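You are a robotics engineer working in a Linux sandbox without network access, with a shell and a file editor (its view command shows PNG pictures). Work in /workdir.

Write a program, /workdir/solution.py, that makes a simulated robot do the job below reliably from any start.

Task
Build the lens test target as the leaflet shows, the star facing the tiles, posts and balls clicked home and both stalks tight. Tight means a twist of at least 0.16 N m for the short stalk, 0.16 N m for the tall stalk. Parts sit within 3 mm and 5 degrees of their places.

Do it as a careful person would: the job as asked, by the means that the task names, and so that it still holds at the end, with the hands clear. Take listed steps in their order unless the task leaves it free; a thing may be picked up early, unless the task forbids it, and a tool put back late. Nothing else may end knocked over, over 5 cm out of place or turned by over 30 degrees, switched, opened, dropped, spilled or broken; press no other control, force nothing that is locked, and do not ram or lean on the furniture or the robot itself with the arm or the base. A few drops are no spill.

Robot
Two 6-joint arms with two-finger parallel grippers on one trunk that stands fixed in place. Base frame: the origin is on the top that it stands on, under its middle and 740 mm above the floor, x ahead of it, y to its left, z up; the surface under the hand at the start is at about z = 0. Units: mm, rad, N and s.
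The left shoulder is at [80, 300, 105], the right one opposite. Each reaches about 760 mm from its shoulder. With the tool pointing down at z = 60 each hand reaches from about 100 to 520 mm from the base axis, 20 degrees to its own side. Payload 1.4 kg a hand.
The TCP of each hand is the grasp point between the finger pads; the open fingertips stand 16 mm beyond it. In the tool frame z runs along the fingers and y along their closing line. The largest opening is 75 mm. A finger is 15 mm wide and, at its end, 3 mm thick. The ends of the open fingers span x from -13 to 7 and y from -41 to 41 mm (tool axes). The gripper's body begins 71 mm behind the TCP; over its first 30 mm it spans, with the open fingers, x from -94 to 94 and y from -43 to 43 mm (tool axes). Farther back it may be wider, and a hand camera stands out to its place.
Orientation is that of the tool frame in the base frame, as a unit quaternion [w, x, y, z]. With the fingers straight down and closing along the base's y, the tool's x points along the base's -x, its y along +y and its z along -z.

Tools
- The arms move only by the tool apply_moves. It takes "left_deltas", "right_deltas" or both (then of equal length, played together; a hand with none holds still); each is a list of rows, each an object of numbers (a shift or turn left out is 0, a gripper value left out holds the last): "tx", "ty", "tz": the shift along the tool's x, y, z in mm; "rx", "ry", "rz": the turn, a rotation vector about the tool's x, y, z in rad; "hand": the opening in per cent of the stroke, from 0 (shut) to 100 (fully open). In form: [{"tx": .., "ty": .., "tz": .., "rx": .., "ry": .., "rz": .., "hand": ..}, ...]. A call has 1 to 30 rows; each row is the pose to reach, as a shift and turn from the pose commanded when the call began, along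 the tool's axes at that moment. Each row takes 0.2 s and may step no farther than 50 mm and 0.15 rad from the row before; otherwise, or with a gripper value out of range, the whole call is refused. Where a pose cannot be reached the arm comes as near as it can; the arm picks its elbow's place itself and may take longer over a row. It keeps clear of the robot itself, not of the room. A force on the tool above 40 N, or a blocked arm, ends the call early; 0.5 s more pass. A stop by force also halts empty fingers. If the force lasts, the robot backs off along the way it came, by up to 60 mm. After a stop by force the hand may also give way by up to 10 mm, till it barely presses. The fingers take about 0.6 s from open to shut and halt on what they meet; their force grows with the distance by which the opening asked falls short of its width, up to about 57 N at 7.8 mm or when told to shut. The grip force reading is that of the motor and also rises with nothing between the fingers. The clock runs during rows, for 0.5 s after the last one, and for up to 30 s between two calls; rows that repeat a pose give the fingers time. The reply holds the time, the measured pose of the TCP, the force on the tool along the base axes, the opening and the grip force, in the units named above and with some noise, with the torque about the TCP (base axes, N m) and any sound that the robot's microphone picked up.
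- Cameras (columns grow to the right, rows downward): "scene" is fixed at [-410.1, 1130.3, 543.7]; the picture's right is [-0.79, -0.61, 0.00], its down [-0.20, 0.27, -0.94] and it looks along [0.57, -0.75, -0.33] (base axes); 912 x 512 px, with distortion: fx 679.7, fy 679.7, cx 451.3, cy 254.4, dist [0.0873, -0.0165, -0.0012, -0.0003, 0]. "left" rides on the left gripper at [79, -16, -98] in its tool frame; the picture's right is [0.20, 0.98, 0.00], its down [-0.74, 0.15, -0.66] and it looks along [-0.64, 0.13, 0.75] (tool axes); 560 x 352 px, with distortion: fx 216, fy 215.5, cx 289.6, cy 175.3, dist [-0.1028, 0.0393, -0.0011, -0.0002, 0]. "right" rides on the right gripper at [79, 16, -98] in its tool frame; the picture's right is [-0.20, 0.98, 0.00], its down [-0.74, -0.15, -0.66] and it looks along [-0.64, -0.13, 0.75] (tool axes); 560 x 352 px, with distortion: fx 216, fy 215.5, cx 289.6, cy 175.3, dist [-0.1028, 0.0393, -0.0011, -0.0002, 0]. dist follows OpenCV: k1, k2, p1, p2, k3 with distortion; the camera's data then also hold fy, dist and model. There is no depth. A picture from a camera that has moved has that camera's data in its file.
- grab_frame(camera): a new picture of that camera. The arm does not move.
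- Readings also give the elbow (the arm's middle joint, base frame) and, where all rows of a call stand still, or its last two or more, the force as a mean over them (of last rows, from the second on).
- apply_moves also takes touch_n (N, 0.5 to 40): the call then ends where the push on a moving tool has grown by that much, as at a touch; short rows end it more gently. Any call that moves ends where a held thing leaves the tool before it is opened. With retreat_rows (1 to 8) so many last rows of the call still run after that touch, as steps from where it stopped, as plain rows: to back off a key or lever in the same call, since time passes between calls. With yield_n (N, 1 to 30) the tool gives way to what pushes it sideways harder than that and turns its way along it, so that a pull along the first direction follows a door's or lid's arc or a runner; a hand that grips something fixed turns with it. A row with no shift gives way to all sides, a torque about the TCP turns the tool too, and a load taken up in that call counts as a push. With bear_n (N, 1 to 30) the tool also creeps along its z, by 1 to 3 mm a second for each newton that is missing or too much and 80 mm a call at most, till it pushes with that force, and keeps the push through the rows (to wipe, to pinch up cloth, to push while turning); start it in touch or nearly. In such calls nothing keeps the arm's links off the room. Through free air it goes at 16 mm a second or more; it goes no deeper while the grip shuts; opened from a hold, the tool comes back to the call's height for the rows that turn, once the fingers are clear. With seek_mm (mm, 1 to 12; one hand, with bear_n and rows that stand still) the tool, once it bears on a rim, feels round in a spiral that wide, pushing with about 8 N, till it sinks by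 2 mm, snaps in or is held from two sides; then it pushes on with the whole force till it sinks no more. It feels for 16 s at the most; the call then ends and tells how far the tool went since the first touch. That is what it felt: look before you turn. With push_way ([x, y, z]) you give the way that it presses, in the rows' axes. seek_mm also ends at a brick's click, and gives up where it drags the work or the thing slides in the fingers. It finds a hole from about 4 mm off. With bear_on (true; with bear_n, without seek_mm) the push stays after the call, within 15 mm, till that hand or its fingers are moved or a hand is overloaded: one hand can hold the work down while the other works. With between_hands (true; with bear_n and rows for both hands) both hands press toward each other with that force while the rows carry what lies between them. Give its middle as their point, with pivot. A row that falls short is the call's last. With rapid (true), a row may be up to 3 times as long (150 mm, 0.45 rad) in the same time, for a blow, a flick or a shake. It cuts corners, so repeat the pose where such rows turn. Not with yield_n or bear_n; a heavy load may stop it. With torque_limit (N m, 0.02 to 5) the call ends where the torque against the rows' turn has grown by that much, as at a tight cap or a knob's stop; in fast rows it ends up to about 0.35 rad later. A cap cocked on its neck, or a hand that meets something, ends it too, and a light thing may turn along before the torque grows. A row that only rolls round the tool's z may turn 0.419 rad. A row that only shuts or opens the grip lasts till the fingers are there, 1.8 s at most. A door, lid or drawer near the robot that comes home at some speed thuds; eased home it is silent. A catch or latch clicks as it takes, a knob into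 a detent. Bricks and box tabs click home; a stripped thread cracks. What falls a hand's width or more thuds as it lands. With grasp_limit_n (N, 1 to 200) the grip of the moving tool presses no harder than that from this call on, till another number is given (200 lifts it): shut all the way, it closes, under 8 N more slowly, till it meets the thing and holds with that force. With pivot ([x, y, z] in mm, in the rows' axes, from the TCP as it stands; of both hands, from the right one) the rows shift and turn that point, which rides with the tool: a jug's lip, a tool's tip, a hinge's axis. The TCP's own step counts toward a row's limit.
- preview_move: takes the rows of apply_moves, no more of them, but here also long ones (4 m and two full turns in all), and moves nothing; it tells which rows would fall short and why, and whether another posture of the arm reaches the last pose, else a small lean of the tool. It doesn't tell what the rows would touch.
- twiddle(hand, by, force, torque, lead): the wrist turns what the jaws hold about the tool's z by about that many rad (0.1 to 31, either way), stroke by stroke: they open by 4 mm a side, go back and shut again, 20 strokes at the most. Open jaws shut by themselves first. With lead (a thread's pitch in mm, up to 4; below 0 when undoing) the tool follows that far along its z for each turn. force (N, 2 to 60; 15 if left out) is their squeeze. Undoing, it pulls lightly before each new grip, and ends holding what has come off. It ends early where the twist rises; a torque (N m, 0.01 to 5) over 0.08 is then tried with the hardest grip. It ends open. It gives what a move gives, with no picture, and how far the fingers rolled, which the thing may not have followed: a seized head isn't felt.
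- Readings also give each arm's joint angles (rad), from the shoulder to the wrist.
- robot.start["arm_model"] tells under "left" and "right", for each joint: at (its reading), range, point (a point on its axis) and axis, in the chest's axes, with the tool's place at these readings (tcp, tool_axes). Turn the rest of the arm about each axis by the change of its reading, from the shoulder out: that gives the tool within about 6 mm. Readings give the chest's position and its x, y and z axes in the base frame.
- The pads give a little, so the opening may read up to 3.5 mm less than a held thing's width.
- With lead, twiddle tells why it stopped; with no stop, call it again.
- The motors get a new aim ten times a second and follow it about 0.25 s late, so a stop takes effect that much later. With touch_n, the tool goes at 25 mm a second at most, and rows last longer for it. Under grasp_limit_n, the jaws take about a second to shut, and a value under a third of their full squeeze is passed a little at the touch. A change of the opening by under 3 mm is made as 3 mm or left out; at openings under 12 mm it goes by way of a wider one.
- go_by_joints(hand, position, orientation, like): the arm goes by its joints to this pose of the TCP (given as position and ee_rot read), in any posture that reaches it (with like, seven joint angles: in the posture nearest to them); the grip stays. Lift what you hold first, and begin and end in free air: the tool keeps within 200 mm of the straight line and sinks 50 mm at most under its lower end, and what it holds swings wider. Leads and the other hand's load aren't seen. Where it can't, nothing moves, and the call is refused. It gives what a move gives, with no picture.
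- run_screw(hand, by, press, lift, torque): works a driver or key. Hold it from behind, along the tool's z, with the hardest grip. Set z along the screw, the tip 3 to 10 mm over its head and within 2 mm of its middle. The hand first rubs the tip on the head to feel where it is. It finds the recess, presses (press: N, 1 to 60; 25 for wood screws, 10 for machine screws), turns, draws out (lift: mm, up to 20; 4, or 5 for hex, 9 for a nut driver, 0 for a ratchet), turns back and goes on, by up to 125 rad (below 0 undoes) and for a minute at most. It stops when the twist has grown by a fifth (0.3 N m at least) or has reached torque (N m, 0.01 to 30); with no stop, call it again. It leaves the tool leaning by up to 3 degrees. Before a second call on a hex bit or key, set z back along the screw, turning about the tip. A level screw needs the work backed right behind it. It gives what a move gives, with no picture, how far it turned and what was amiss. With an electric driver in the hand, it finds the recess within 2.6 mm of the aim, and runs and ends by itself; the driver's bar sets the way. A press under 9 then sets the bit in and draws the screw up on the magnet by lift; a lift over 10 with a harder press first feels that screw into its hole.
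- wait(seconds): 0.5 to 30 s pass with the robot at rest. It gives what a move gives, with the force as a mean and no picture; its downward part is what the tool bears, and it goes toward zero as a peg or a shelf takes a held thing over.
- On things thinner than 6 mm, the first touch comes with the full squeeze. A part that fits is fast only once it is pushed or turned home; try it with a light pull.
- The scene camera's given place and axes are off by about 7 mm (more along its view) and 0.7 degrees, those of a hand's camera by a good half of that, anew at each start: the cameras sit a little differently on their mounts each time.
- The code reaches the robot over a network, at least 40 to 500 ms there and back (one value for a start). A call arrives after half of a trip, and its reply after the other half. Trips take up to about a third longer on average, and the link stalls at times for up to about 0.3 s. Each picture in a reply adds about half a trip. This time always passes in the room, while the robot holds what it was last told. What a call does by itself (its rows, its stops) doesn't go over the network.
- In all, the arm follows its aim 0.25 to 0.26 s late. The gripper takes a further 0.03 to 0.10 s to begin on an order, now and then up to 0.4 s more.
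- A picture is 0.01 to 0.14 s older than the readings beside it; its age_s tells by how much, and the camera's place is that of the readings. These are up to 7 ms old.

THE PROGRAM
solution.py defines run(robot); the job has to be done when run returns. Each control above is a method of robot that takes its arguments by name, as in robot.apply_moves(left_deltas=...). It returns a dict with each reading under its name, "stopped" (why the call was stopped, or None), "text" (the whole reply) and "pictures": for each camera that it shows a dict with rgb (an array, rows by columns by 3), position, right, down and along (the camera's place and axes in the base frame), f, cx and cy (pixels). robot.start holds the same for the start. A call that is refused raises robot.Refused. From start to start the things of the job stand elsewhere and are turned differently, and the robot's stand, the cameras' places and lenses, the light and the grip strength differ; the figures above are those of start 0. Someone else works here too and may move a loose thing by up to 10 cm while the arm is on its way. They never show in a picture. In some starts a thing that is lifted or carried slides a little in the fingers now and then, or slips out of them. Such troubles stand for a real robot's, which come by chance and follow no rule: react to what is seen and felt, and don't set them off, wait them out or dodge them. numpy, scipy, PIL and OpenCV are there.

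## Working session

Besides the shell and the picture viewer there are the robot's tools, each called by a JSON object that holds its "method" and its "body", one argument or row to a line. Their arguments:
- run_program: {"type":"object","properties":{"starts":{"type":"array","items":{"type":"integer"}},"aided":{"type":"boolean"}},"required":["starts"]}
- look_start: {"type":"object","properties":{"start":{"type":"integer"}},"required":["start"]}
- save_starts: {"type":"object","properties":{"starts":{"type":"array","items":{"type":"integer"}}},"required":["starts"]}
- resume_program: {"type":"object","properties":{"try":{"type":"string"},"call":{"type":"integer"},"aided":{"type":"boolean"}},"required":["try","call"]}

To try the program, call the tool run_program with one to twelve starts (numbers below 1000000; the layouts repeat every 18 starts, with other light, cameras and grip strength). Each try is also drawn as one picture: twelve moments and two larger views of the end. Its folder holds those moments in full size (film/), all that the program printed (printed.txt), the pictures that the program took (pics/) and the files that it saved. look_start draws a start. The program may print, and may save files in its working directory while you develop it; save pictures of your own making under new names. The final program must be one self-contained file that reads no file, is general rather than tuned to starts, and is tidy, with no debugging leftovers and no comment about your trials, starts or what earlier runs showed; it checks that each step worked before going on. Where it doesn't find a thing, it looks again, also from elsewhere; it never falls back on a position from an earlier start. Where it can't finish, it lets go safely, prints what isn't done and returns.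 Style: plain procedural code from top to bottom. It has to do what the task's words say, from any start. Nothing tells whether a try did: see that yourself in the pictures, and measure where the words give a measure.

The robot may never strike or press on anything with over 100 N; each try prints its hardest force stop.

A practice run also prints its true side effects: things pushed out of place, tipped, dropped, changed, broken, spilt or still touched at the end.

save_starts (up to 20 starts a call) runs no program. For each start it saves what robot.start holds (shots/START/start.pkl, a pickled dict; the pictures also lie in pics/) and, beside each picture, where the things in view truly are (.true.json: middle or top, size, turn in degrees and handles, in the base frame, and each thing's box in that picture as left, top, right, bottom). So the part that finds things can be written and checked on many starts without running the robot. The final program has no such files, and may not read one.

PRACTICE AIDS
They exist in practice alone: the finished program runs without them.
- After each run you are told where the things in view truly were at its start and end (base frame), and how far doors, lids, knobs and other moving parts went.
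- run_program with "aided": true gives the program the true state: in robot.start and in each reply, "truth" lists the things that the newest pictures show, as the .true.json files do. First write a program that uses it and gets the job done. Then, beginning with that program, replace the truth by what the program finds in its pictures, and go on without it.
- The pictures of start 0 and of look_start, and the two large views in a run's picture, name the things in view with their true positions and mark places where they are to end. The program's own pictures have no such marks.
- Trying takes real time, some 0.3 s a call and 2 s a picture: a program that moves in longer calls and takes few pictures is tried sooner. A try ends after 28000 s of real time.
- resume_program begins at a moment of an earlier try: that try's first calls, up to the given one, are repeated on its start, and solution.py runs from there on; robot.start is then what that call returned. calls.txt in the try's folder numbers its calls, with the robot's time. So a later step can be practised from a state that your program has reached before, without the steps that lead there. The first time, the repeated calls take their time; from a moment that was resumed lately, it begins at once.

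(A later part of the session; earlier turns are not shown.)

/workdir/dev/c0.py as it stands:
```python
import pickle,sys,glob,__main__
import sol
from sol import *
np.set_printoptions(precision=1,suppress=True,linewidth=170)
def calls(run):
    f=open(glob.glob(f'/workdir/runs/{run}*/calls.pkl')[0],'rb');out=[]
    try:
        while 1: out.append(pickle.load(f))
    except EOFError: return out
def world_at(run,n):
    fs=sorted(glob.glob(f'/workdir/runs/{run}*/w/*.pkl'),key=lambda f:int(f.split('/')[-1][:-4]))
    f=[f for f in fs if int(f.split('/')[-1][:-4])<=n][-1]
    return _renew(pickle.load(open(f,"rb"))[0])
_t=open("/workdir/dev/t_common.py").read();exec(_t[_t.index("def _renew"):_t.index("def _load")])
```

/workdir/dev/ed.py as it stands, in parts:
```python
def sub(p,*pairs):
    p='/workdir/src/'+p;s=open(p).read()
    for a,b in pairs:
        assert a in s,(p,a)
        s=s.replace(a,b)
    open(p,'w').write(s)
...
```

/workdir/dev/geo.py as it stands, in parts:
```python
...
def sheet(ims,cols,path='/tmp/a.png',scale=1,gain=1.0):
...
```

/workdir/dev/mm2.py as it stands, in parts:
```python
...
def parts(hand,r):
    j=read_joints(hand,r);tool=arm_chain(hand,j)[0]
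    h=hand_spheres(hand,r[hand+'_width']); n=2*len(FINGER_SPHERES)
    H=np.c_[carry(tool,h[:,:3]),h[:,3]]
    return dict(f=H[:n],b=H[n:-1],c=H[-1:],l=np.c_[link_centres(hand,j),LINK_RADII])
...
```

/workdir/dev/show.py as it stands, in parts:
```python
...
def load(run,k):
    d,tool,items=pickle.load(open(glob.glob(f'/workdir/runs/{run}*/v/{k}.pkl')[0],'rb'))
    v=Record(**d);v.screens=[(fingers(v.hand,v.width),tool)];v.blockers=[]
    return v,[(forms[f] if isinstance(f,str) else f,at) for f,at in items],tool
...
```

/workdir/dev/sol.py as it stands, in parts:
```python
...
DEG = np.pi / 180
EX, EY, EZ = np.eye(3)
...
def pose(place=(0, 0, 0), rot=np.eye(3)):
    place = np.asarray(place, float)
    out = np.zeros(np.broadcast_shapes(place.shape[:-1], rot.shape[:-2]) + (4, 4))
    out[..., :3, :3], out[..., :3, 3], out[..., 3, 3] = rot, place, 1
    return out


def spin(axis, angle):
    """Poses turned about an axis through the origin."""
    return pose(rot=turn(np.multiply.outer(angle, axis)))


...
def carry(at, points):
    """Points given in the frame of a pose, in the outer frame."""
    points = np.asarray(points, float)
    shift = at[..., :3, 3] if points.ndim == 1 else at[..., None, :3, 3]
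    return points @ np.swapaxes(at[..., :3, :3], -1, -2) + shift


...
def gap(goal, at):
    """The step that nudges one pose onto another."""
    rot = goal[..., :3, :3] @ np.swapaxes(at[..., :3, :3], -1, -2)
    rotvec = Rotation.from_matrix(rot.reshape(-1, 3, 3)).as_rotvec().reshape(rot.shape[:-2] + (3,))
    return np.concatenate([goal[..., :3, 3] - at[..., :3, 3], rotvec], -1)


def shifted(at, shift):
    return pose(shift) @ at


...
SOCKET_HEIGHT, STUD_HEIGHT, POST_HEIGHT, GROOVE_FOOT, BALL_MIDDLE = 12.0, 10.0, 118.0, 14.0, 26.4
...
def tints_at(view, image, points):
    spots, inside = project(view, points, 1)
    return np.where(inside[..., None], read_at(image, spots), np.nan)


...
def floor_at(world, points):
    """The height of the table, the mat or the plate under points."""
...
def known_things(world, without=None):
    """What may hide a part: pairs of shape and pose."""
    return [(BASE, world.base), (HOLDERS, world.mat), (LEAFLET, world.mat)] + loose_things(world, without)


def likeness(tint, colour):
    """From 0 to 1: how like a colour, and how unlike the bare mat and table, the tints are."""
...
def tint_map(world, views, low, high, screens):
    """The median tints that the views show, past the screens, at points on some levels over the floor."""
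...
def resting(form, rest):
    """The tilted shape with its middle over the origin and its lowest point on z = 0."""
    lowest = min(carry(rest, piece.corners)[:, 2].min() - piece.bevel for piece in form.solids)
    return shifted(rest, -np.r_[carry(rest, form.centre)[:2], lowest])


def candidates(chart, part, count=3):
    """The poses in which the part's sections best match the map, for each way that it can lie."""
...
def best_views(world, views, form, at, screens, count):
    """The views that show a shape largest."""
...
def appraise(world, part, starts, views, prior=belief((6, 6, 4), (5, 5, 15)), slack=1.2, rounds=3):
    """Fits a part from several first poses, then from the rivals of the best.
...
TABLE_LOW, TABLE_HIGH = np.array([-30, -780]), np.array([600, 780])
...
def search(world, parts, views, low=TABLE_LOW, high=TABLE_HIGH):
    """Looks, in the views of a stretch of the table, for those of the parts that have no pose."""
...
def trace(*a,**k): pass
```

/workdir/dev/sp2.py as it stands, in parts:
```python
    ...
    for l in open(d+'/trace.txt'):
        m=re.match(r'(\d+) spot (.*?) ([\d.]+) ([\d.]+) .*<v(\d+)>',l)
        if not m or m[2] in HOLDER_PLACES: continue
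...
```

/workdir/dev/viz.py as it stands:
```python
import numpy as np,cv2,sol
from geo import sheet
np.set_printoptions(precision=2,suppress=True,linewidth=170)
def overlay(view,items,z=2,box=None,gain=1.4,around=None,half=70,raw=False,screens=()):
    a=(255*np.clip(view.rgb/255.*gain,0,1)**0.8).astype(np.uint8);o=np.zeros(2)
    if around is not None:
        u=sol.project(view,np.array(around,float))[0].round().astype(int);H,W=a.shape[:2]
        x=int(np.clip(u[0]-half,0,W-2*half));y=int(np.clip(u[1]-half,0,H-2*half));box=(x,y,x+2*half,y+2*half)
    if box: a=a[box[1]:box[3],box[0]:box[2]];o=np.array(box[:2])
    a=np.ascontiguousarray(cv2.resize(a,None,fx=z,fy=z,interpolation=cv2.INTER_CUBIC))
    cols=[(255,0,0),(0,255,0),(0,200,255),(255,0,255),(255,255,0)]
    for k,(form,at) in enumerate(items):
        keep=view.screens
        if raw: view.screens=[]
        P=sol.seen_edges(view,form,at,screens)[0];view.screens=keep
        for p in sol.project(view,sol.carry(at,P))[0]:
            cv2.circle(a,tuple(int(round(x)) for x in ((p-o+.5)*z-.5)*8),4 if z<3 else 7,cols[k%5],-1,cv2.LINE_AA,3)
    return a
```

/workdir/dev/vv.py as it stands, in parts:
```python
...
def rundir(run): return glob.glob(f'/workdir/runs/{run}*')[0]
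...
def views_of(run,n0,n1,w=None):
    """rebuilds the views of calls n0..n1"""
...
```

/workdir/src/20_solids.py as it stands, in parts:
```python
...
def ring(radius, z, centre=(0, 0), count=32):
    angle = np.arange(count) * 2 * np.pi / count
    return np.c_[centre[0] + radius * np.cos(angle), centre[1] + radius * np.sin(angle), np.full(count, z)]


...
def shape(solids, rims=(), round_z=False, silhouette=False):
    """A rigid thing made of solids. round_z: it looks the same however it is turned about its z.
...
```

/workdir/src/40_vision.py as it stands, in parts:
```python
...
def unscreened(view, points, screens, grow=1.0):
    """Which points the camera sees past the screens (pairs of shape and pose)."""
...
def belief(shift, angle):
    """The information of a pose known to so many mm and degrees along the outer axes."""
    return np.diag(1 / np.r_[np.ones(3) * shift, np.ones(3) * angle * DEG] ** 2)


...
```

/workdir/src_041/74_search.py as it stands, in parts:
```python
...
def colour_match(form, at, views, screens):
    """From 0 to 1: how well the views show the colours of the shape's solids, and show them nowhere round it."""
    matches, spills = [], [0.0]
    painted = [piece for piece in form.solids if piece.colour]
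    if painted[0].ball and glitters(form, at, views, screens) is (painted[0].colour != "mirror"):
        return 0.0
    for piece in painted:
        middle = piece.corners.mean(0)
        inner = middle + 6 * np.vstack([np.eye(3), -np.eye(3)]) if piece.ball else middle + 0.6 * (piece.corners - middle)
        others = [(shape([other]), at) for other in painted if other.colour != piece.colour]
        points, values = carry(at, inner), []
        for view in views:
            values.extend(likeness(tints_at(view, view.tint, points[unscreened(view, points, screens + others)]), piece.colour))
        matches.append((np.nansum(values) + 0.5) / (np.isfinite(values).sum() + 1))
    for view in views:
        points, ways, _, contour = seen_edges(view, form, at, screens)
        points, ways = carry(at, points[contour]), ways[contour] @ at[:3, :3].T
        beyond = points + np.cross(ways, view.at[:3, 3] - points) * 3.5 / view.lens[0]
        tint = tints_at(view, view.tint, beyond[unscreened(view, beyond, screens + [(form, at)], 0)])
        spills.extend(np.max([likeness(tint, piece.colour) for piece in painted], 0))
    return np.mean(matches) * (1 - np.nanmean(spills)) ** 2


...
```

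View /tmp/a.png

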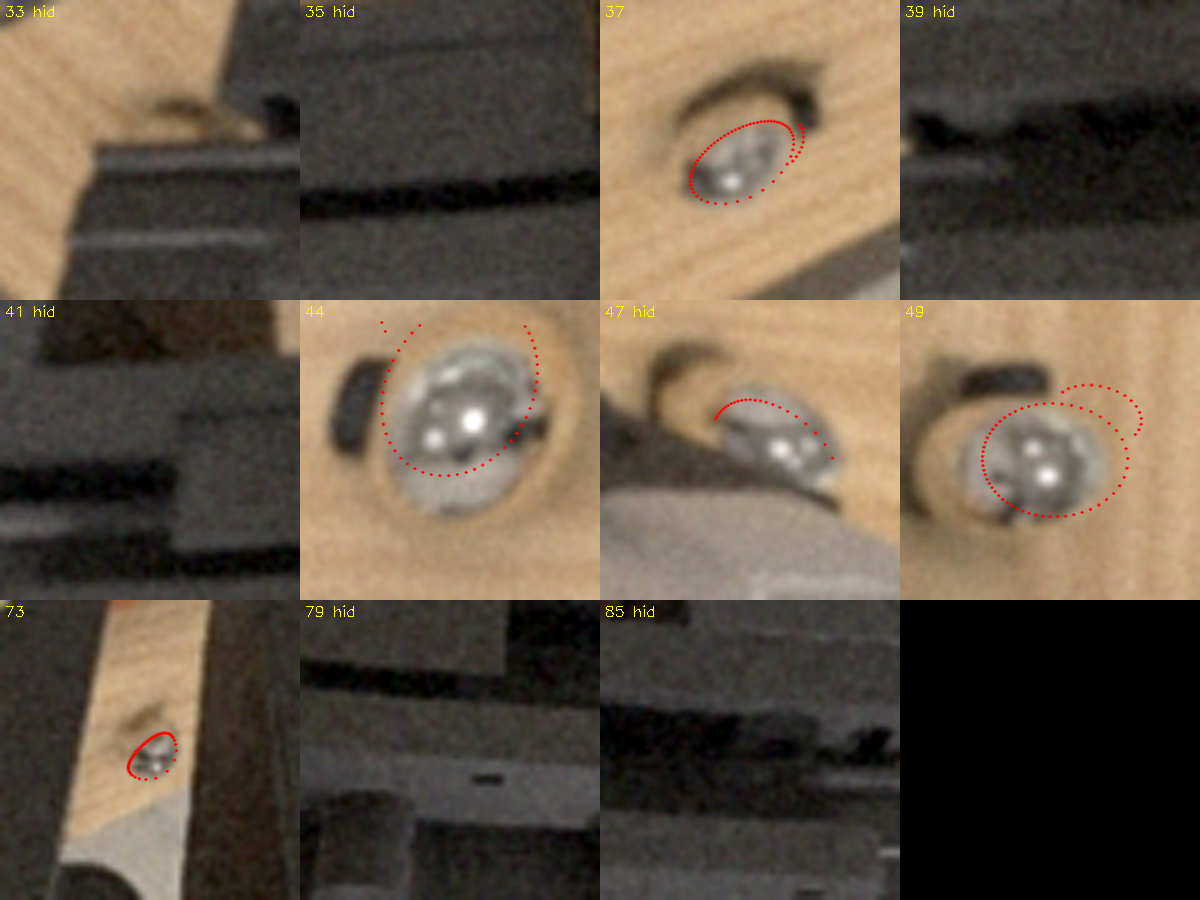

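```bash
cd /workdir/dev; cat > mr.py <<'E'
from vv import *
import sol,time
np.set_printoptions(precision=2,suppress=True,linewidth=170)
TR={0:(81,-147,17,-100),5:(275,-183,25,77),7:(21,-131,17,163),10:(168,-380,17,83),12:(258,-362,25,130),16:(226,-211,25,-5),2:(52,-485,17,None)}
def first_save(run): return min(int(f.split('/')[-1][:-4]) for f in glob.glob(rundir(run)+'/w/*.pkl'))
def runs(*pre): return [d.split('/')[-1] for p in pre for d in sorted(glob.glob(f'/workdir/runs/{p}*')) if os.path.exists(d+'/w')]
if __name__=='__main__':
  for run in runs('034','038','040'):
    L=int(run.split('start')[1])%18
    w,V=views_of(run,0,first_save(run));p=w.parts[16];old=p.at;p.at=None
    t=np.array(TR[L][:3],float) if L in TR else None if old is None else carry(old,p.form.centre)
    ch=tint_map(w,V,TABLE_LOW,TABLE_HIGH,known_things(w));cs=candidates(ch,p,8)
    d=[np.linalg.norm(carry(c,p.form.centre)[:2]-t[:2]) for c in cs] if t is not None else []
    s='%s L%d %s old %s rank %s'%(run,L,t is not None and t.round(),old is not None and (carry(old,p.form.centre)-t).round(1),[i for i,x in enumerate(d) if x<12][:2])
    for slack in (1.2,3):
        r=appraise(w,p,[c for c,x in zip(cs,d) if x<12] or [pose([*t[:2],floor_at(w,t)])@resting(p.form,p.rests[0])],V,slack=slack)
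        s+=' | %.2f %.2f %.2f %s %.0f'%(r.score,r.support,r.colour,(carry(r.at,p.form.centre)-t).round(1),np.arctan2(r.at[1,2],r.at[0,2])/DEG)
    f=appraise(w,p,[c for c,x in zip(cs,d) if x>25],V,slack=3)
    print(s,'| false %.2f %.2f'%(f.score,f.support),flush=True)
E
OMP_NUM_THREADS=1 timeout 570 python3 mr.py
```

```text
034_start44 L8 [ 177. -201.   26.] old [0. 0. 0.] rank [0] | 0.29 0.57 0.42 [-0.2  1.7  0.1] -169 | 0.31 0.60 0.42 [0.  3.  2.2] -170 | false 0.08 0.24
034_start45 L9 [ 236. -245.   26.] old [0. 0. 0.] rank [0] | 0.30 0.65 0.35 [0.3 0.9 0.5] 148 | 0.26 0.59 0.32 [0.8 3.7 6.7] 148 | false 0.11 0.31
034_start47 L11 [ 300. -281.   26.] old [0. 0. 0.] rank [0] | 0.25 0.55 0.36 [ 1.7 -1.1 -2.2] -134 | 0.25 0.55 0.34 [ 2.3 -1.2 -3.4] -133 | false 0.09 0.33
034_start48 L12 [ 258. -362.   25.] old [-1.6  0.7  1.1] rank [0] | 0.37 0.68 0.47 [-1.9  0.8  0.7] 42 | 0.39 0.69 0.49 [-2.3  0.6  2.5] 42 | false 0.11 0.41
034_start49 L13 [ 223. -244.   26.] old [0. 0. 0.] rank [0] | 0.24 0.54 0.32 [ 1.7  1.6 -0.4] -54 | 0.25 0.59 0.31 [1.6 1.7 2.9] -56 | false 0.00 0.00
034_start50 L14 [ 213. -203.   26.] old [0. 0. 0.] rank [0] | 0.33 0.64 0.42 [0.2 0.  1.4] -173 | 0.31 0.64 0.38 [-0.5  0.7  4.2] -171 | false 0.06 0.22
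034_start51 L15 [ 83. -75.  18.] old [0. 0. 0.] rank [0, 3] | 0.41 0.60 0.65 [-0.3 -1.1 -0.4] 160 | 0.45 0.61 0.71 [ 0.2 -1.1  3.5] 159 | false 0.12 0.33
034_start52 L16 [ 226. -211.   25.] old [-0.6 -2.1  1.1] rank [0] | 0.26 0.69 0.25 [-0.7 -0.   2.1] -95 | 0.26 0.69 0.24 [-1.1  0.6  2.4] -95 | false 0.08 0.26
034_start53 L17 [ 246. -273.   26.] old [0. 0. 0.] rank [0] | 0.29 0.65 0.34 [ 1.3  1.7 -0.3] -46 | 0.28 0.63 0.33 [1.3 2.8 3. ] -45 | false 0.06 0.22
034_start54 L0 [  81. -147.   17.] old [-7.8  1.2  1.1] rank [0, 10] | 0.39 0.61 0.58 [-6.3  1.1  0.9] 171 | 0.42 0.62 0.64 [-5.3  1.1  3.6] 172 | false 0.12 0.40
034_start58 L4 [ 229. -372.   26.] old [0. 0. 0.] rank [0] | 0.31 0.64 0.38 [-0.1  0.2 -0.9] 36 | 0.32 0.66 0.40 [-0.6 -0.2  1.4] 35 | false 0.16 0.45
034_start59 L5 [ 275. -183.   25.] old [-6.6 -1.5  1.1] rank [0] | 0.29 0.58 0.39 [-7.   0.2  1.5] -9 | 0.28 0.57 0.39 [-7.3  1.5  2.3] -10 | false 0.09 0.29
038_start60 L6 [ 158. -175.   18.] old [0. 0. 0.] rank [0, 4] | 0.36 0.63 0.51 [ 1.4 -1.4 -1.4] 20 | 0.37 0.64 0.51 [ 1.4 -1.4 -0.2] 20 | false 0.07 0.26
038_start61 L7 [  21. -131.   17.] old [-9.8  1.3  0.6] rank [0] | 0.23 0.53 0.33 [-3.9  2.9  1.5] 1 | 0.38 0.61 0.57 [-1.4  1.6  0.7] 73 | false 0.16 0.43
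038_start62 L8 [ 177. -201.   26.] old [0. 0. 0.] rank [0] | 0.30 0.59 0.41 [0.2 1.  0.8] -167 | 0.28 0.59 0.36 [ 0.5 -3.4 -3.4] -169 | false 0.08 0.25
038_start63 L9 [ 237. -244.   26.] old [0. 0. 0.] rank [0] | 0.27 0.57 0.37 [2.8 3.8 0.3] 137 | 0.26 0.56 0.37 [3.3 3.9 1. ] 137 | false 0.11 0.30
038_start64 L10 [ 168. -380.   17.] old [ 1.6 -4.3  1.1] rank [1, 14] | 0.33 0.54 0.56 [ 3.4 -4.5  0.6] -8 | 0.40 0.66 0.54 [ 2.1 -4.4  1.9] -7 | false 0.07 0.27
038_start65 L11 [ 299. -281.   26.] old [0. 0. 0.] rank [0] | 0.27 0.54 0.41 [ 0.8 -0.2 -2. ] -152 | 0.27 0.53 0.43 [ 0.6 -0.4 -0. ] -152 | false 0.10 0.31
038_start66 L12 [ 258. -362.   25.] old [-1.4  0.5  1.1] rank [0] | 0.31 0.63 0.39 [-2.5 -0.7  1.4] 40 | 0.32 0.65 0.40 [-3.6 -1.7  3.8] 39 | false 0.14 0.39
038_start67 L13 [ 222. -244.   26.] old [0. 0. 0.] rank [0] | 0.30 0.59 0.40 [-0.   1.6  1.4] -59 | 0.30 0.62 0.39 [-0.1  2.8  3.8] -59 | false 0.07 0.26
038_start68 L14 [ 213. -203.   26.] old [0. 0. 0.] rank [0] | 0.20 0.41 0.40 [ 3.4 -5.1 -1. ] -154 | 0.24 0.47 0.41 [ 2.2 -4.7 -2.2] -157 | false 0.09 0.24
038_start69 L15 [ 81. -75.  18.] old [0. 0. 0.] rank [0, 7] | 0.46 0.69 0.64 [ 0.8 -0.3 -0. ] 156 | 0.48 0.66 0.70 [ 1.5 -1.7  4.8] 157 | false 0.16 0.41
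038_start70 L16 [ 226. -211.   25.] old [-0.2 -1.9  1.1] rank [0] | 0.20 0.48 0.28 [ 1.6 -1.1  1.8] -117 | 0.21 0.48 0.33 [ 1.8 -1.3  2.6] -117 | false 0.08 0.31
038_start71 L17 [ 245. -273.   26.] old [0. 0. 0.] rank [0] | 0.31 0.64 0.39 [1.  2.3 0.7] -47 | 0.33 0.73 0.33 [1.3 3.  4.2] -46 | false 0.08 0.21
040_start72 L0 [  81. -147.   17.] old [-8.4  0.8  1.1] rank [0, 6] | 0.42 0.57 0.71 [-6.9  0.6  1.3] 172 | 0.45 0.60 0.72 [-6.3  0.6  3.5] 171 | false 0.09 0.24
040_start73 L1 [ 288. -212.   26.] old [0. 0. 0.] rank [0] | 0.27 0.60 0.35 [1.1 2.9 0.7] 147 | 0.26 0.57 0.36 [1.7 3.4 0.8] 141 | false 0.10 0.32
040_start74 L2 [  52. -485.   17.] old False rank [] | 0.19 0.42 0.34 [-2.2 -2.5  1.7] 119 | 0.18 0.42 0.34 [-1.8 -2.7  1.5] 120 | false 0.10 0.30
040_start75 L3 [ 206. -150.   26.] old [0. 0. 0.] rank [0] | 0.39 0.73 0.45 [1.5 0.2 0.5] -71 | 0.41 0.76 0.47 [1.8 0.4 3.4] -72 | false 0.10 0.32
040_start76 L4 [ 228. -372.   26.] old [0. 0. 0.] rank [0] | 0.30 0.64 0.36 [ 0.1  0.2 -0.6] 35 | 0.31 0.65 0.37 [-0.3  0.6  0.8] 35 | false 0.10 0.27
040_start77 L5 [ 275. -183.   25.] old [-6.6 -1.7  1.1] rank [0] | 0.27 0.55 0.39 [-6.7  0.3  1.6] -9 | 0.26 0.55 0.37 [-7.   0.8  2.7] -8 | false 0.07 0.22
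040_start78 L6 [ 158. -176.   18.] old [0. 0. 0.] rank [0, 4] | 0.33 0.56 0.53 [ 0.6 -0.3 -0.7] 22 | 0.34 0.62 0.47 [1.9 0.3 3.5] 25 | false 0.00 0.00
040_start79 L7 [  21. -131.   17.] old [-0.4  0.9  1.1] rank [0, 4] | 0.36 0.56 0.58 [-0.   1.8  2.4] 73 | 0.36 0.57 0.59 [-0.9  1.7  1.6] 73 | false 0.10 0.29
040_start80 L8 [ 177. -201.   26.] old [0. 0. 0.] rank [0] | 0.28 0.57 0.39 [ 1.2 -3.3 -3.6] -170 | 0.28 0.57 0.38 [ 1.1 -4.4 -4.5] -169 | false 0.09 0.25
040_start81 L9 [ 236. -244.   26.] old [0. 0. 0.] rank [0] | 0.30 0.55 0.47 [1.  1.5 0.4] 143 | 0.30 0.57 0.44 [ 1.4  1.  -1.2] 142 | false 0.09 0.30
040_start82 L10 [ 168. -380.   17.] old [ 1.2 -3.5  1.1] rank [4] | 0.28 0.48 0.51 [ 4.1 -2.5  1.1] -4 | 0.24 0.42 0.49 [ 5.4 -2.4 -0.3] -5 | false 0.08 0.28
040_start83 L11 [ 300. -282.   26.] old [0. 0. 0.] rank [0] | 0.26 0.51 0.43 [-1.9  3.8 -2.2] -157 | 0.27 0.52 0.43 [-1.3  3.9 -3.4] -157 | false 0.10 0.33
```

```bash
cd /workdir/dev; cat > mr2.py <<'E'
from mr import *
import pickle
S=[]
for run in runs('034','038','040'):
    L=int(run.split('start')[1])%18
    w,V=views_of(run,0,first_save(run));p=w.parts[16];old=p.at;p.at=None
    st=[old] if old is not None else [pose([52,-485,0])@spin(EZ,y*DEG)@resting(p.form,p.rests[0]) for y in range(0,360,40)]
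    r=appraise(w,p,st,V,slack=2);scr=known_things(w,p);near=best_views(w,V,p.form,r.at,scr,5)
    c=carry(r.at,BALL_MIDDLE*EZ)
    def T(pts,extra=()): return np.vstack([tints_at(v,v.tint,pts[unscreened(v,pts,scr+list(extra))]) for v in near])
    a=T(c+6*np.vstack([np.eye(3),-np.eye(3)]));b=T(c+[0,0,9]+4*np.vstack([np.eye(3),-np.eye(3)]))
    col=p.form.solids[1];m=col.corners.mean(0);k=T(carry(r.at,m+.6*(col.corners-m)),[(shape(p.form.solids[:1]),r.at)])
    o=[l.split()[4] for l in open(rundir(run)+'/trace.txt') if 'again mirror' in l]
    print(run,o,'%.2f %.2f %.2f'%(r.score,r.support,r.colour),'mid %.2f'%np.nanmean(likeness(a,'mirror')),np.nanmedian(a,0),'top %.2f'%np.nanmean(likeness(b,'mirror')),np.nanmedian(b,0),np.nanstd(b,0),'blk %.2f'%np.nanmean(likeness(k,'black')),len(k),flush=True)
E
OMP_NUM_THREADS=1 timeout 570 python3 mr2.py 2>&1 | grep -v Warn
```

```text
034_start44 ['0.37'] 0.30 0.61 0.41 mid 0.70 [-0.39 -0.02  0.08  0.09] top 0.57 [-0.19 -0.03  0.1   0.08] [0.32 0.02 0.03 0.05] blk 0.85 140
034_start45 ['0.43'] 0.29 0.61 0.36 mid 0.81 [-0.51 -0.02  0.07  0.12] top 0.81 [-0.29 -0.02  0.08  0.12] [0.24 0.01 0.02 0.04] blk 0.95 107
034_start47 ['0.37'] 0.29 0.57 0.42 mid 0.86 [-0.35 -0.03  0.08  0.11] top 0.81 [-0.25 -0.03  0.11  0.11] [0.15 0.01 0.03 0.03] blk 0.86 82
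034_start48 ['0.49'] 0.38 0.67 0.49 mid 0.88 [-0.26 -0.02  0.06  0.1 ] top 0.84 [-0.24 -0.01  0.06  0.1 ] [0.19 0.01 0.01 0.04] blk 0.92 160
034_start49 ['0.36'] 0.29 0.60 0.38 mid 0.85 [-0.41 -0.03  0.08  0.1 ] top 0.77 [-0.27 -0.03  0.09  0.09] [0.26 0.02 0.03 0.04] blk 0.86 152
034_start50 ['0.48'] 0.35 0.71 0.41 mid 0.76 [-0.38 -0.01  0.07  0.11] top 0.70 [-0.3  -0.02  0.08  0.1 ] [0.29 0.02 0.03 0.05] blk 0.95 128
034_start51 ['0.47'] 0.45 0.62 0.69 mid 0.77 [-0.24 -0.03  0.09  0.11] top 0.74 [-0.24 -0.04  0.12  0.11] [0.18 0.01 0.03 0.03] blk 0.83 145
034_start52 ['0.31'] 0.28 0.69 0.27 mid 0.57 [-0.49 -0.03  0.08  0.09] top 0.57 [-0.39 -0.02  0.09  0.1 ] [0.46 0.02 0.03 0.05] blk 0.79 157
034_start53 ['0.47'] 0.31 0.67 0.35 mid 0.88 [-0.42 -0.02  0.07  0.11] top 0.88 [-0.3  -0.02  0.07  0.1 ] [0.15 0.01 0.02 0.03] blk 0.95 156
034_start54 ['0.40'] 0.40 0.61 0.60 mid 0.83 [-0.23 -0.02  0.07  0.08] top 0.82 [-0.32 -0.03  0.09  0.12] [0.18 0.01 0.02 0.04] blk 0.66 154
034_start58 ['0.42'] 0.31 0.64 0.38 mid 0.92 [-0.38 -0.02  0.07  0.1 ] top 0.92 [-0.26 -0.02  0.09  0.11] [0.15 0.01 0.02 0.03] blk 0.79 141
034_start59 ['0.44'] 0.29 0.60 0.39 mid 0.75 [-0.49 -0.03  0.09  0.1 ] top 0.54 [-0.22 -0.04  0.1   0.11] [0.45 0.02 0.03 0.05] blk 0.88 160
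038_start60 ['0.42'] 0.39 0.66 0.52 mid 0.78 [-0.27 -0.02  0.07  0.06] top 0.80 [-0.2  -0.03  0.12  0.08] [0.12 0.01 0.03 0.02] blk 0.80 79
038_start61 ['0.22'] 0.20 0.42 0.39 mid 0.78 [-0.27 -0.02  0.06  0.1 ] top 0.56 [-0.13  0.01  0.01  0.06] [0.19 0.06 0.08 0.03] blk 0.35 126
038_start62 ['0.44'] 0.33 0.65 0.41 mid 0.59 [-0.49 -0.02  0.07  0.09] top 0.67 [-0.25 -0.02  0.08  0.07] [0.24 0.01 0.02 0.04] blk 0.96 160
038_start63 ['0.46'] 0.29 0.60 0.39 mid 0.83 [-0.35 -0.02  0.07  0.09] top 0.79 [-0.28 -0.03  0.09  0.09] [0.22 0.02 0.03 0.03] blk 0.98 128
038_start64 ['0.44'] 0.38 0.64 0.52 mid 0.86 [-0.35 -0.02  0.07  0.11] top 0.82 [-0.3  -0.02  0.11  0.12] [0.17 0.01 0.03 0.03] blk 0.69 93
038_start65 ['0.38'] 0.29 0.56 0.44 mid 0.85 [-0.39 -0.03  0.09  0.09] top 0.85 [-0.31 -0.03  0.1   0.1 ] [0.15 0.02 0.03 0.03] blk 0.88 84
038_start66 ['0.45'] 0.33 0.66 0.40 mid 0.85 [-0.29 -0.03  0.08  0.11] top 0.85 [-0.21 -0.02  0.09  0.11] [0.14 0.01 0.02 0.03] blk 0.83 160
038_start67 ['0.41'] 0.31 0.63 0.39 mid 0.85 [-0.44 -0.02  0.09  0.11] top 0.85 [-0.21 -0.03  0.1   0.1 ] [0.16 0.01 0.03 0.03] blk 0.95 158
038_start68 ['0.46'] 0.34 0.61 0.47 mid 0.66 [-0.32 -0.02  0.09  0.08] top 0.63 [-0.22 -0.03  0.11  0.08] [0.37 0.02 0.04 0.03] blk 0.95 128
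038_start69 [] 0.48 0.70 0.66 mid 0.87 [-0.3  -0.02  0.09  0.1 ] top 0.86 [-0.25 -0.03  0.11  0.1 ] [0.12 0.01 0.02 0.03] blk 0.84 143
038_start70 ['0.31'] 0.25 0.65 0.26 mid 0.55 [-0.42 -0.02  0.07  0.06] top 0.58 [-0.33 -0.03  0.1   0.07] [0.31 0.01 0.03 0.04] blk 0.76 142
038_start71 ['0.49'] 0.34 0.68 0.40 mid 0.89 [-0.39 -0.01  0.07  0.1 ] top 0.85 [-0.29 -0.02  0.08  0.1 ] [0.17 0.01 0.02 0.03] blk 0.94 156
040_start72 ['0.39'] 0.44 0.60 0.69 mid 0.77 [-0.27 -0.02  0.06  0.07] top 0.83 [-0.31 -0.02  0.09  0.08] [0.18 0.01 0.02 0.03] blk 0.86 154
040_start73 ['0.43'] 0.30 0.66 0.34 mid 0.66 [-0.24 -0.02  0.08  0.11] top 0.64 [-0.1  -0.03  0.1   0.11] [0.38 0.01 0.02 0.04] blk 0.94 105
  print(run,o,'%.2f %.2f %.2f'%(r.score,r.support,r.colour),'mid %.2f'%np.nanmean(likeness(a,'mirror')),np.nanmedian(a,0),'top %.2f'%np.nanmean(likeness(b,'mirror')),np.nanmedian(b,0),np.nanstd(b,0),'blk %.2f'%np.nanmean(likeness(k,'black')),len(k),flush=True)
040_start74 [] 0.25 0.49 0.45 mid 0.57 [-0.23 -0.02  0.06  0.06] top 0.79 [-0.24 -0.03  0.07  0.07] [0.12 0.02 0.02 0.02] blk nan 26
040_start75 ['0.41'] 0.41 0.75 0.47 mid 0.88 [-0.35 -0.02  0.07  0.1 ] top 0.85 [-0.28 -0.02  0.08  0.1 ] [0.17 0.01 0.02 0.04] blk 0.92 123
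040_start76 ['0.39'] 0.31 0.66 0.38 mid 0.88 [-0.36 -0.02  0.07  0.1 ] top 0.87 [-0.27 -0.02  0.08  0.1 ] [0.17 0.01 0.03 0.03] blk 0.79 139
040_start77 ['0.45'] 0.27 0.60 0.34 mid 0.68 [-0.52 -0.03  0.09  0.1 ] top 0.70 [-0.28 -0.03  0.1   0.1 ] [0.38 0.01 0.03 0.04] blk 0.93 160
040_start78 ['0.47'] 0.41 0.69 0.54 mid 0.81 [-0.4  -0.02  0.07  0.07] top 0.80 [-0.28 -0.03  0.11  0.09] [0.17 0.01 0.03 0.02] blk 0.81 105
040_start79 ['0.38'] 0.35 0.56 0.58 mid 0.66 [-0.13 -0.01  0.07  0.07] top 0.82 [-0.15 -0.02  0.09  0.09] [0.2  0.01 0.02 0.03] blk 0.58 52
040_start80 ['0.45'] 0.32 0.61 0.43 mid 0.61 [-0.37 -0.02  0.07  0.07] top 0.64 [-0.19 -0.03  0.1   0.07] [0.23 0.01 0.03 0.04] blk 0.95 160
040_start81 ['0.45'] 0.31 0.57 0.48 mid 0.76 [-0.38 -0.02  0.08  0.07] top 0.75 [-0.21 -0.03  0.1   0.07] [0.2  0.01 0.03 0.02] blk 0.96 107
040_start82 ['0.41'] 0.38 0.62 0.56 mid 0.88 [-0.31 -0.02  0.07  0.08] top 0.88 [-0.26 -0.03  0.1   0.09] [0.15 0.01 0.02 0.02] blk 0.69 104
040_start83 ['0.36'] 0.28 0.54 0.42 mid 0.78 [-0.32 -0.03  0.08  0.08] top 0.82 [-0.24 -0.03  0.1   0.08] [0.14 0.01 0.02 0.02] blk 0.81 100
```

```bash
cd /workdir/dev; python3 - <<'E'
from ed import *
sub('74_search.py',('''        tint = tints_at(view, view.tint, beyond[unscreened(view, beyond, screens + [(form, at)], 0)])
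''','''        tint = tints_at(view, view.tint, beyond[unscreened(view, beyond, screens + [(form, at)] * (not painted[0].ball), 0)])
'''))
E
python3 build.py; cat > mr3.py <<'E'
from mr import *
import re,show
new=sol.ball_edge
def old(ball,eye,at): return new(ball,eye,shifted(at,100*EZ))
def both(ball,eye,at):
    a,b=new(ball,eye,at),old(ball,eye,at)
    return a if np.allclose(a,b) else None
_o=sol.outline
def outline_both(form,at,cam,f):
    A=_o(form,at,cam,f)
    if form.solids[0].colour!='mirror': return A
    B=_o(form,shifted(at,100*EZ),cam+100*EZ,f)
    return [np.concatenate([a,b[-56:]]) for a,b in zip(A,B)]
ims=[]
for run in runs('034','038','040'):
  for l in open(rundir(run)+'/trace.txt'):
    if ' spot mirror' in l:
        n=int(l.split()[0]);k=re.search(r'<v(\d+)>',l)[1]
        w,(v,)=views_of(run,n,n);p=w.parts[16];_,items,_=show.load(run,k);at0=items[0][1];s='%s %d %s'%(run,n,carry(at0,p.form.centre).round());its=[]
        for mode in 'obh':
            sol.ball_edge=old if mode=='o' else new;sol.outline=outline_both if mode=='b' else _o
            st=shifted(at0,np.vstack([[0,0,0],ring(4,0,count=6)]))
            r=appraise(w,p,st,[v],belief((3,3,.6),(1,1,10)),.01,rounds=1)
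            if r.score: s+=' | %s %.2f %.2f %s'%(mode,r.score,r.support,(gap(r.at,at0)/[1,1,1,DEG,DEG,DEG])[[0,1,5]].round(1))
        print(s,flush=True)
        im=overlay(v,[(p.form,getattr(r,'at',at0))],z=2,around=carry(at0,p.form.centre),half=40);cv2.putText(im,'%s %d'%(run[-2:],n),(4,16),0,.5,(255,255,0),1);ims.append(im)
sheet(ims,9)
E
OMP_NUM_THREADS=1 timeout 570 python3 mr3.py 2>&1 | grep -v Warn
```

```text
034_start44 684 [ 177. -200.   26.] | o 0.31 0.81 [-0.  -0.   0.1] | b 0.31 0.69 [0.  0.1 0.6] | h 0.26 0.63 [0.3 0.  1.5]
034_start45 730 [ 236. -244.   25.] | o 0.21 0.76 [-0.8 -1.2 -3.2] | b 0.22 0.64 [1.7 3.1 7.6] | h 0.19 0.66 [ 0.3 -0.8 -1.8]
034_start47 762 [ 300. -280.   26.] | o 0.33 0.83 [-0.  -0.1  0. ] | b 0.30 0.67 [-0.2 -0.1  0.2] | h 0.24 0.58 [-0.6 -0.4  0.5]
034_start47 777 [ 317. -158.   26.] | o 0.38 0.85 [-0. -0.  0.] | b 0.30 0.67 [ 0.  -0.1  0.1] | h 0.26 0.71 [-0.1 -0.3  3.1]
034_start48 714 [ 255. -361.   26.] | o 0.41 0.81 [-0.  -0.1  0.1] | b 0.37 0.69 [-0.  -0.1  0.2] | h 0.31 0.72 [-0.  -0.  -0.1]
034_start49 743 [ 222. -242.   26.] | o 0.33 0.82 [-0.  0.  0.] | b 0.28 0.63 [-0.1 -0.   0.6] | h 0.25 0.65 [-0.2 -0.1  2.8]
034_start50 736 [ 213. -204.   26.] | o 0.34 0.72 [ 0.2 -1.  -2. ] | b 0.35 0.65 [-0.  -0.2 -0.2] | h 0.31 0.68 [1.1 0.9 0.3]
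034_start51 896 [ 83. -75.  18.] | o 0.46 0.78 [ 0. -0. -0.] | b 0.43 0.62 [-0.   0.   0.6] | h 0.45 0.70 [-0.6  0.2  1.4]
034_start51 912 [249. 409.  26.] | o 0.27 0.87 [ 0.  -0.1 -0. ] | b 0.25 0.70 [-0.1 -0.  -0.9] | h 0.26 0.71 [ 0.1 -0.3 -1.4]
034_start52 683 [ 225. -212.   26.] | o 0.26 0.84 [-0.   0.1  0. ] | b 0.24 0.71 [ 0.1  0.  -0.5] | h 0.22 0.71 [ 0.   0.2 -1.1]
034_start53 775 [ 246. -272.   26.] | o 0.38 0.85 [-0.1  0.  -0. ] | b 0.32 0.74 [-0.   0.   0.1] | h 0.26 0.66 [-0.2  0.3 -1.4]
034_start54 660 [  73. -145.   18.] | o 0.48 0.81 [-0.2  0.1 -0.1] | b 0.48 0.71 [-0.2  0.1 -0.3] | h 0.47 0.74 [ 0.1  0.2 -0.5]
034_start58 752 [ 228. -372.   26.] | o 0.49 0.91 [ 0.  -0.   0.1] | b 0.41 0.75 [0.  0.  0.1] | h 0.31 0.69 [-0.   0.1 -0.1]
034_start59 787 [ 268. -184.   26.] | o 0.40 0.80 [-0.1 -0.1  0. ] | b 0.31 0.67 [-0.1 -0.1  0.2] | h 0.26 0.69 [-0.2  0.2 -3.7]
038_start61 645 [  12. -128.   19.] | o 0.11 0.25 [0.8 0.8 1.9] | b 0.11 0.25 [0.9 0.3 2.2] | h 0.13 0.29 [ 1.1  2.3 -2. ]
038_start61 659 [  20. -135.   18.] | o 0.29 0.68 [2.2 6.1 1.1] | b 0.27 0.61 [ 2.1  6.2 -0.3] | h 0.25 0.62 [ 2.   6.  -0.8]
038_start61 711 [  10. -124.   19.] | o 0.10 0.23 [ 2.  -0.9 -5.5] | b 0.10 0.21 [ 2.2 -1.1 -5.7] | h 0.11 0.26 [ 2.  -1.2 -7.2]
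038_start61 764 [  19. -130.   18.] | o 0.35 0.56 [ 8.9 -4.  19.5] | b 0.30 0.47 [ 8.1 -3.9 13.8] | h 0.41 0.63 [ 8.5 -4.4 17.2]
038_start61 821 [  14. -124.   18.] | o 0.09 0.23 [ -1.8  -0.6 -16.7] | b 0.10 0.27 [ -0.9  -1.  -15.1] | h 0.10 0.28 [ 6.4 -3.9 11.4]
038_start61 885 [  21. -131.   17.] | o 0.27 0.66 [ 0.1 -1.5  1.4] | b 0.29 0.61 [ 1.  -1.5  3.5] | h 0.25 0.66 [5.3 3.5 5. ]
038_start61 907 [ 222. -246.   26.] | o 0.34 0.86 [-0. -0. -0.] | b 0.24 0.68 [-0.1  0.  -0.2] | h 0.24 0.76 [-0.2 -0.2 -2.9]
038_start62 722 [ 177. -200.   26.] | o 0.30 0.73 [0.3 0.2 0.2] | b 0.30 0.63 [0.3 0.9 1.8] | h 0.26 0.58 [-0.7  0.2  0.9]
038_start63 754 [ 238. -244.   26.] | o 0.21 0.65 [0.5 0.1 1. ] | b 0.22 0.58 [0.5 1.3 3.2] | h 0.21 0.62 [-1.6  1.5  0.9]
038_start64 725 [ 169. -384.   18.] | o 0.36 0.70 [-0.1 -0.   0.1] | b 0.33 0.63 [-0.1  0.1 -0.5] | h 0.30 0.66 [-0.1  0.1 -0.8]
038_start65 726 [ 300. -281.   26.] | o 0.30 0.86 [-0.1 -0.3 -0.1] | b 0.31 0.74 [ 0.8 -2.6 -5.4] | h 0.23 0.64 [-0.1 -2.  -3.4]
038_start65 743 [238.   1.  26.] | o 0.19 0.75 [-0.  -0.1 -0. ] | b 0.18 0.69 [-0.  -0.1 -0.3] | h 0.13 0.61 [-0.1 -0.4 -1.1]
038_start66 761 [ 254. -363.   26.] | o 0.37 0.79 [-0.1 -0.1  0.2] | b 0.31 0.62 [-0.  -0.3  1.5] | h 0.26 0.63 [-0.  -0.4  2. ]
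038_start67 763 [ 222. -243.   26.] | o 0.38 0.88 [-0.1  0.  -0. ] | b 0.35 0.74 [-0.1 -0.   0.1] | h 0.27 0.68 [-0.1 -0.1  1.1]
038_start68 740 [ 213. -204.   26.] | o 0.22 0.46 [ 0.7 -2.4 -4.3] | b 0.27 0.50 [ 0.1 -1.8 -3.7] | h 0.25 0.49 [-0.9 -0.2  0.8]
038_start69 818 [ 82. -75.  18.] | o 0.35 0.64 [ 0.2 -0.   0. ] | b 0.28 0.47 [-0.   0.1  1.6] | h 0.32 0.57 [-0.5  0.3  1.8]
038_start69 834 [276. 374.  25.] | o 0.26 0.80 [-0.  -0.1 -0.2] | b 0.20 0.57 [-0.  -0.  -0.2] | h 0.18 0.48 [0.5 0.3 9.5]
038_start70 701 [ 226. -212.   26.] | o 0.28 0.81 [0.2 0.  0.1] | b 0.24 0.69 [ 0.2 -0.   0. ] | h 0.22 0.66 [ 0.2  0.4 -0.9]
038_start71 784 [ 245. -273.   26.] | o 0.38 0.92 [-0.5  0.1  0. ] | b 0.31 0.76 [-0.6  0.   0.8] | h 0.29 0.82 [-0.6 -0.   1.8]
040_start72 669 [  73. -146.   18.] | o 0.38 0.65 [-0.3  0.2  0.1] | b 0.35 0.54 [-0.2  0.2  0.1] | h 0.37 0.56 [-0.1  0.3  0.6]
040_start72 688 [ 239. -394.   18.] | o 0.31 0.62 [-0.  0.  0.] | b 0.27 0.41 [-0.1 -0.7  2.8] | h 0.28 0.45 [-0.1 -0.7  2.8]
040_start73 777 [ 288. -210.   26.] | o 0.21 0.70 [0.2 0.5 1.2] | b 0.20 0.61 [0.6 2.2 5.2] | h 0.18 0.61 [-2.7  4.   1.2]
040_start75 681 [ 206. -150.   26.] | o 0.31 0.86 [-0.2  0.   0. ] | b 0.29 0.74 [-0.2 -0.   0. ] | h 0.28 0.73 [-0.1  0.1 -1.6]
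040_start76 695 [ 228. -372.   26.] | o 0.48 0.92 [-0.4 -0.   0.1] | b 0.41 0.73 [-0.3 -0.   0.1] | h 0.30 0.64 [-0.3 -0.   0.3]
040_start77 730 [ 267. -184.   26.] | o 0.39 0.74 [0.2 0.  0. ] | b 0.27 0.54 [ 0.2  0.2 -2.2] | h 0.28 0.73 [ 0.3  0.2 -3.2]
040_start78 754 [ 157. -176.   19.] | o 0.42 0.79 [ 0.1  0.1 -0. ] | b 0.39 0.72 [ 0.   0.2 -0.8] | h 0.38 0.77 [ 0.   0.2 -1.3]
040_start79 664 [  23. -129.   18.] | o 0.30 0.54 [0.2 0.3 0. ] | b 0.26 0.47 [ 0.2  0.4 -1.1] | h 0.23 0.45 [ 0.3  0.4 -0.9]
040_start79 681 [ 282. -157.   25.] | o 0.24 0.81 [ 0.2 -0.5 -0.1] | b 0.22 0.66 [1.  0.4 2.5] | h 0.16 0.54 [-4.3  4.2 -3.7]
040_start79 875 [302. 181.  44.] | o 0.17 0.65 [ 0.3 -0.  -0.2] | b 0.19 0.62 [0.  0.1 0.3] | h 0.17 0.64 [-0.1  0.   1. ]
040_start79 1321 [303. 184.  43.] | o 0.14 0.72 [ 0.7  0.1 -1.4] | b 0.16 0.66 [ 0.3 -0.5 -0.6] | h 0.16 0.58 [-1.8 -4.   1.2]
040_start79 1446 [311. 182.  46.] | o 0.12 0.67 [-0.8  2.   4.5] | b 0.15 0.61 [-1.1  2.8  6.6] | h 0.18 0.67 [-2.  -6.3 -5.8]
040_start79 1472 [424. 437.  26.] | o 0.15 0.54 [ 0.9 -1.  -1.6] | b 0.17 0.55 [-1.5 -2.7  4.8] | h 0.11 0.42 [ 2.1 -2.3  0.5]
040_start79 1484 [425. 430.  26.] | o 0.33 0.91 [-0.   0.1 -0.1] | b 0.29 0.73 [-0.   0.  -0.3] | h 0.22 0.70 [-0.1  0.1 -1.9]
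040_start80 678 [ 177. -199.   26.] | o 0.24 0.62 [0.1 0.5 1. ] | b 0.24 0.50 [0.2 1.4 3.5] | h 0.25 0.59 [-2.1 -2.3  0.8]
040_start81 722 [ 236. -244.   26.] | o 0.25 0.69 [0.3 0.7 2.2] | b 0.25 0.59 [-1.2 -1.2 -3.3] | h 0.24 0.59 [-1.7  0.9 -0.6]
040_start82 776 [ 168. -384.   18.] | o 0.36 0.65 [-0.2 -0.   0.2] | b 0.38 0.61 [-0.1  0.1 -0.5] | h 0.40 0.70 [ 0.   0.2 -0.8]
040_start82 837 [ 173. -389.   17.] | o 0.22 0.58 [ 0.2 -0.4  0.6] | b 0.22 0.54 [-2.   0.2 -4.3] | h 0.31 0.68 [1.3 3.7 0.5]
040_start82 1104 [ 190. -383.   18.] | o 0.07 0.25 [-1.   4.  -0.3] | b 0.06 0.21 [-0.8  4.1  0.9] | h 0.06 0.24 [-0.9  4.   0.2]
040_start82 1118 [ 183. -395.   19.] | o 0.12 0.28 [-0.1 -0.  -0. ] | b 0.11 0.26 [ 0.  -0.   0.6] | h 0.09 0.34 [-1.8  4.6 -0.1]
040_start82 1132 [ 181. -393.   19.] | o 0.20 0.52 [-1.4  6.5 -0. ] | b 0.14 0.34 [-1.8  7.7  2.2] | h 0.15 0.50 [-3.3  6.5 -0.2]
040_start82 1142 [ 180. -382.   18.] | o 0.26 0.61 [-2.  -6.3 -0.3] | b 0.25 0.54 [-2.  -6.3 -0.2] | h 0.26 0.60 [ 0.8 -1.9  0.3]
040_start82 1144 [ 174. -385.   17.] | o 0.45 0.72 [ 0.1 -0.   0. ] | b 0.36 0.53 [ 0.1 -0.  -0.2] | h 0.36 0.58 [ 0.   0.1 -1. ]
040_start83 799 [ 300. -282.   26.] | o 0.27 0.71 [-0.1 -0.2 -0.7] | b 0.28 0.61 [-0.2 -0.6 -1.6] | h 0.24 0.59 [ 1.1  0.2 -1.8]
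040_start83 814 [ 251. -228.   26.] | o 0.26 0.72 [-0.  0.  0.] | b 0.24 0.60 [-0.1  0.   0.5] | h 0.23 0.64 [-0.2 -0.   1.5]
```

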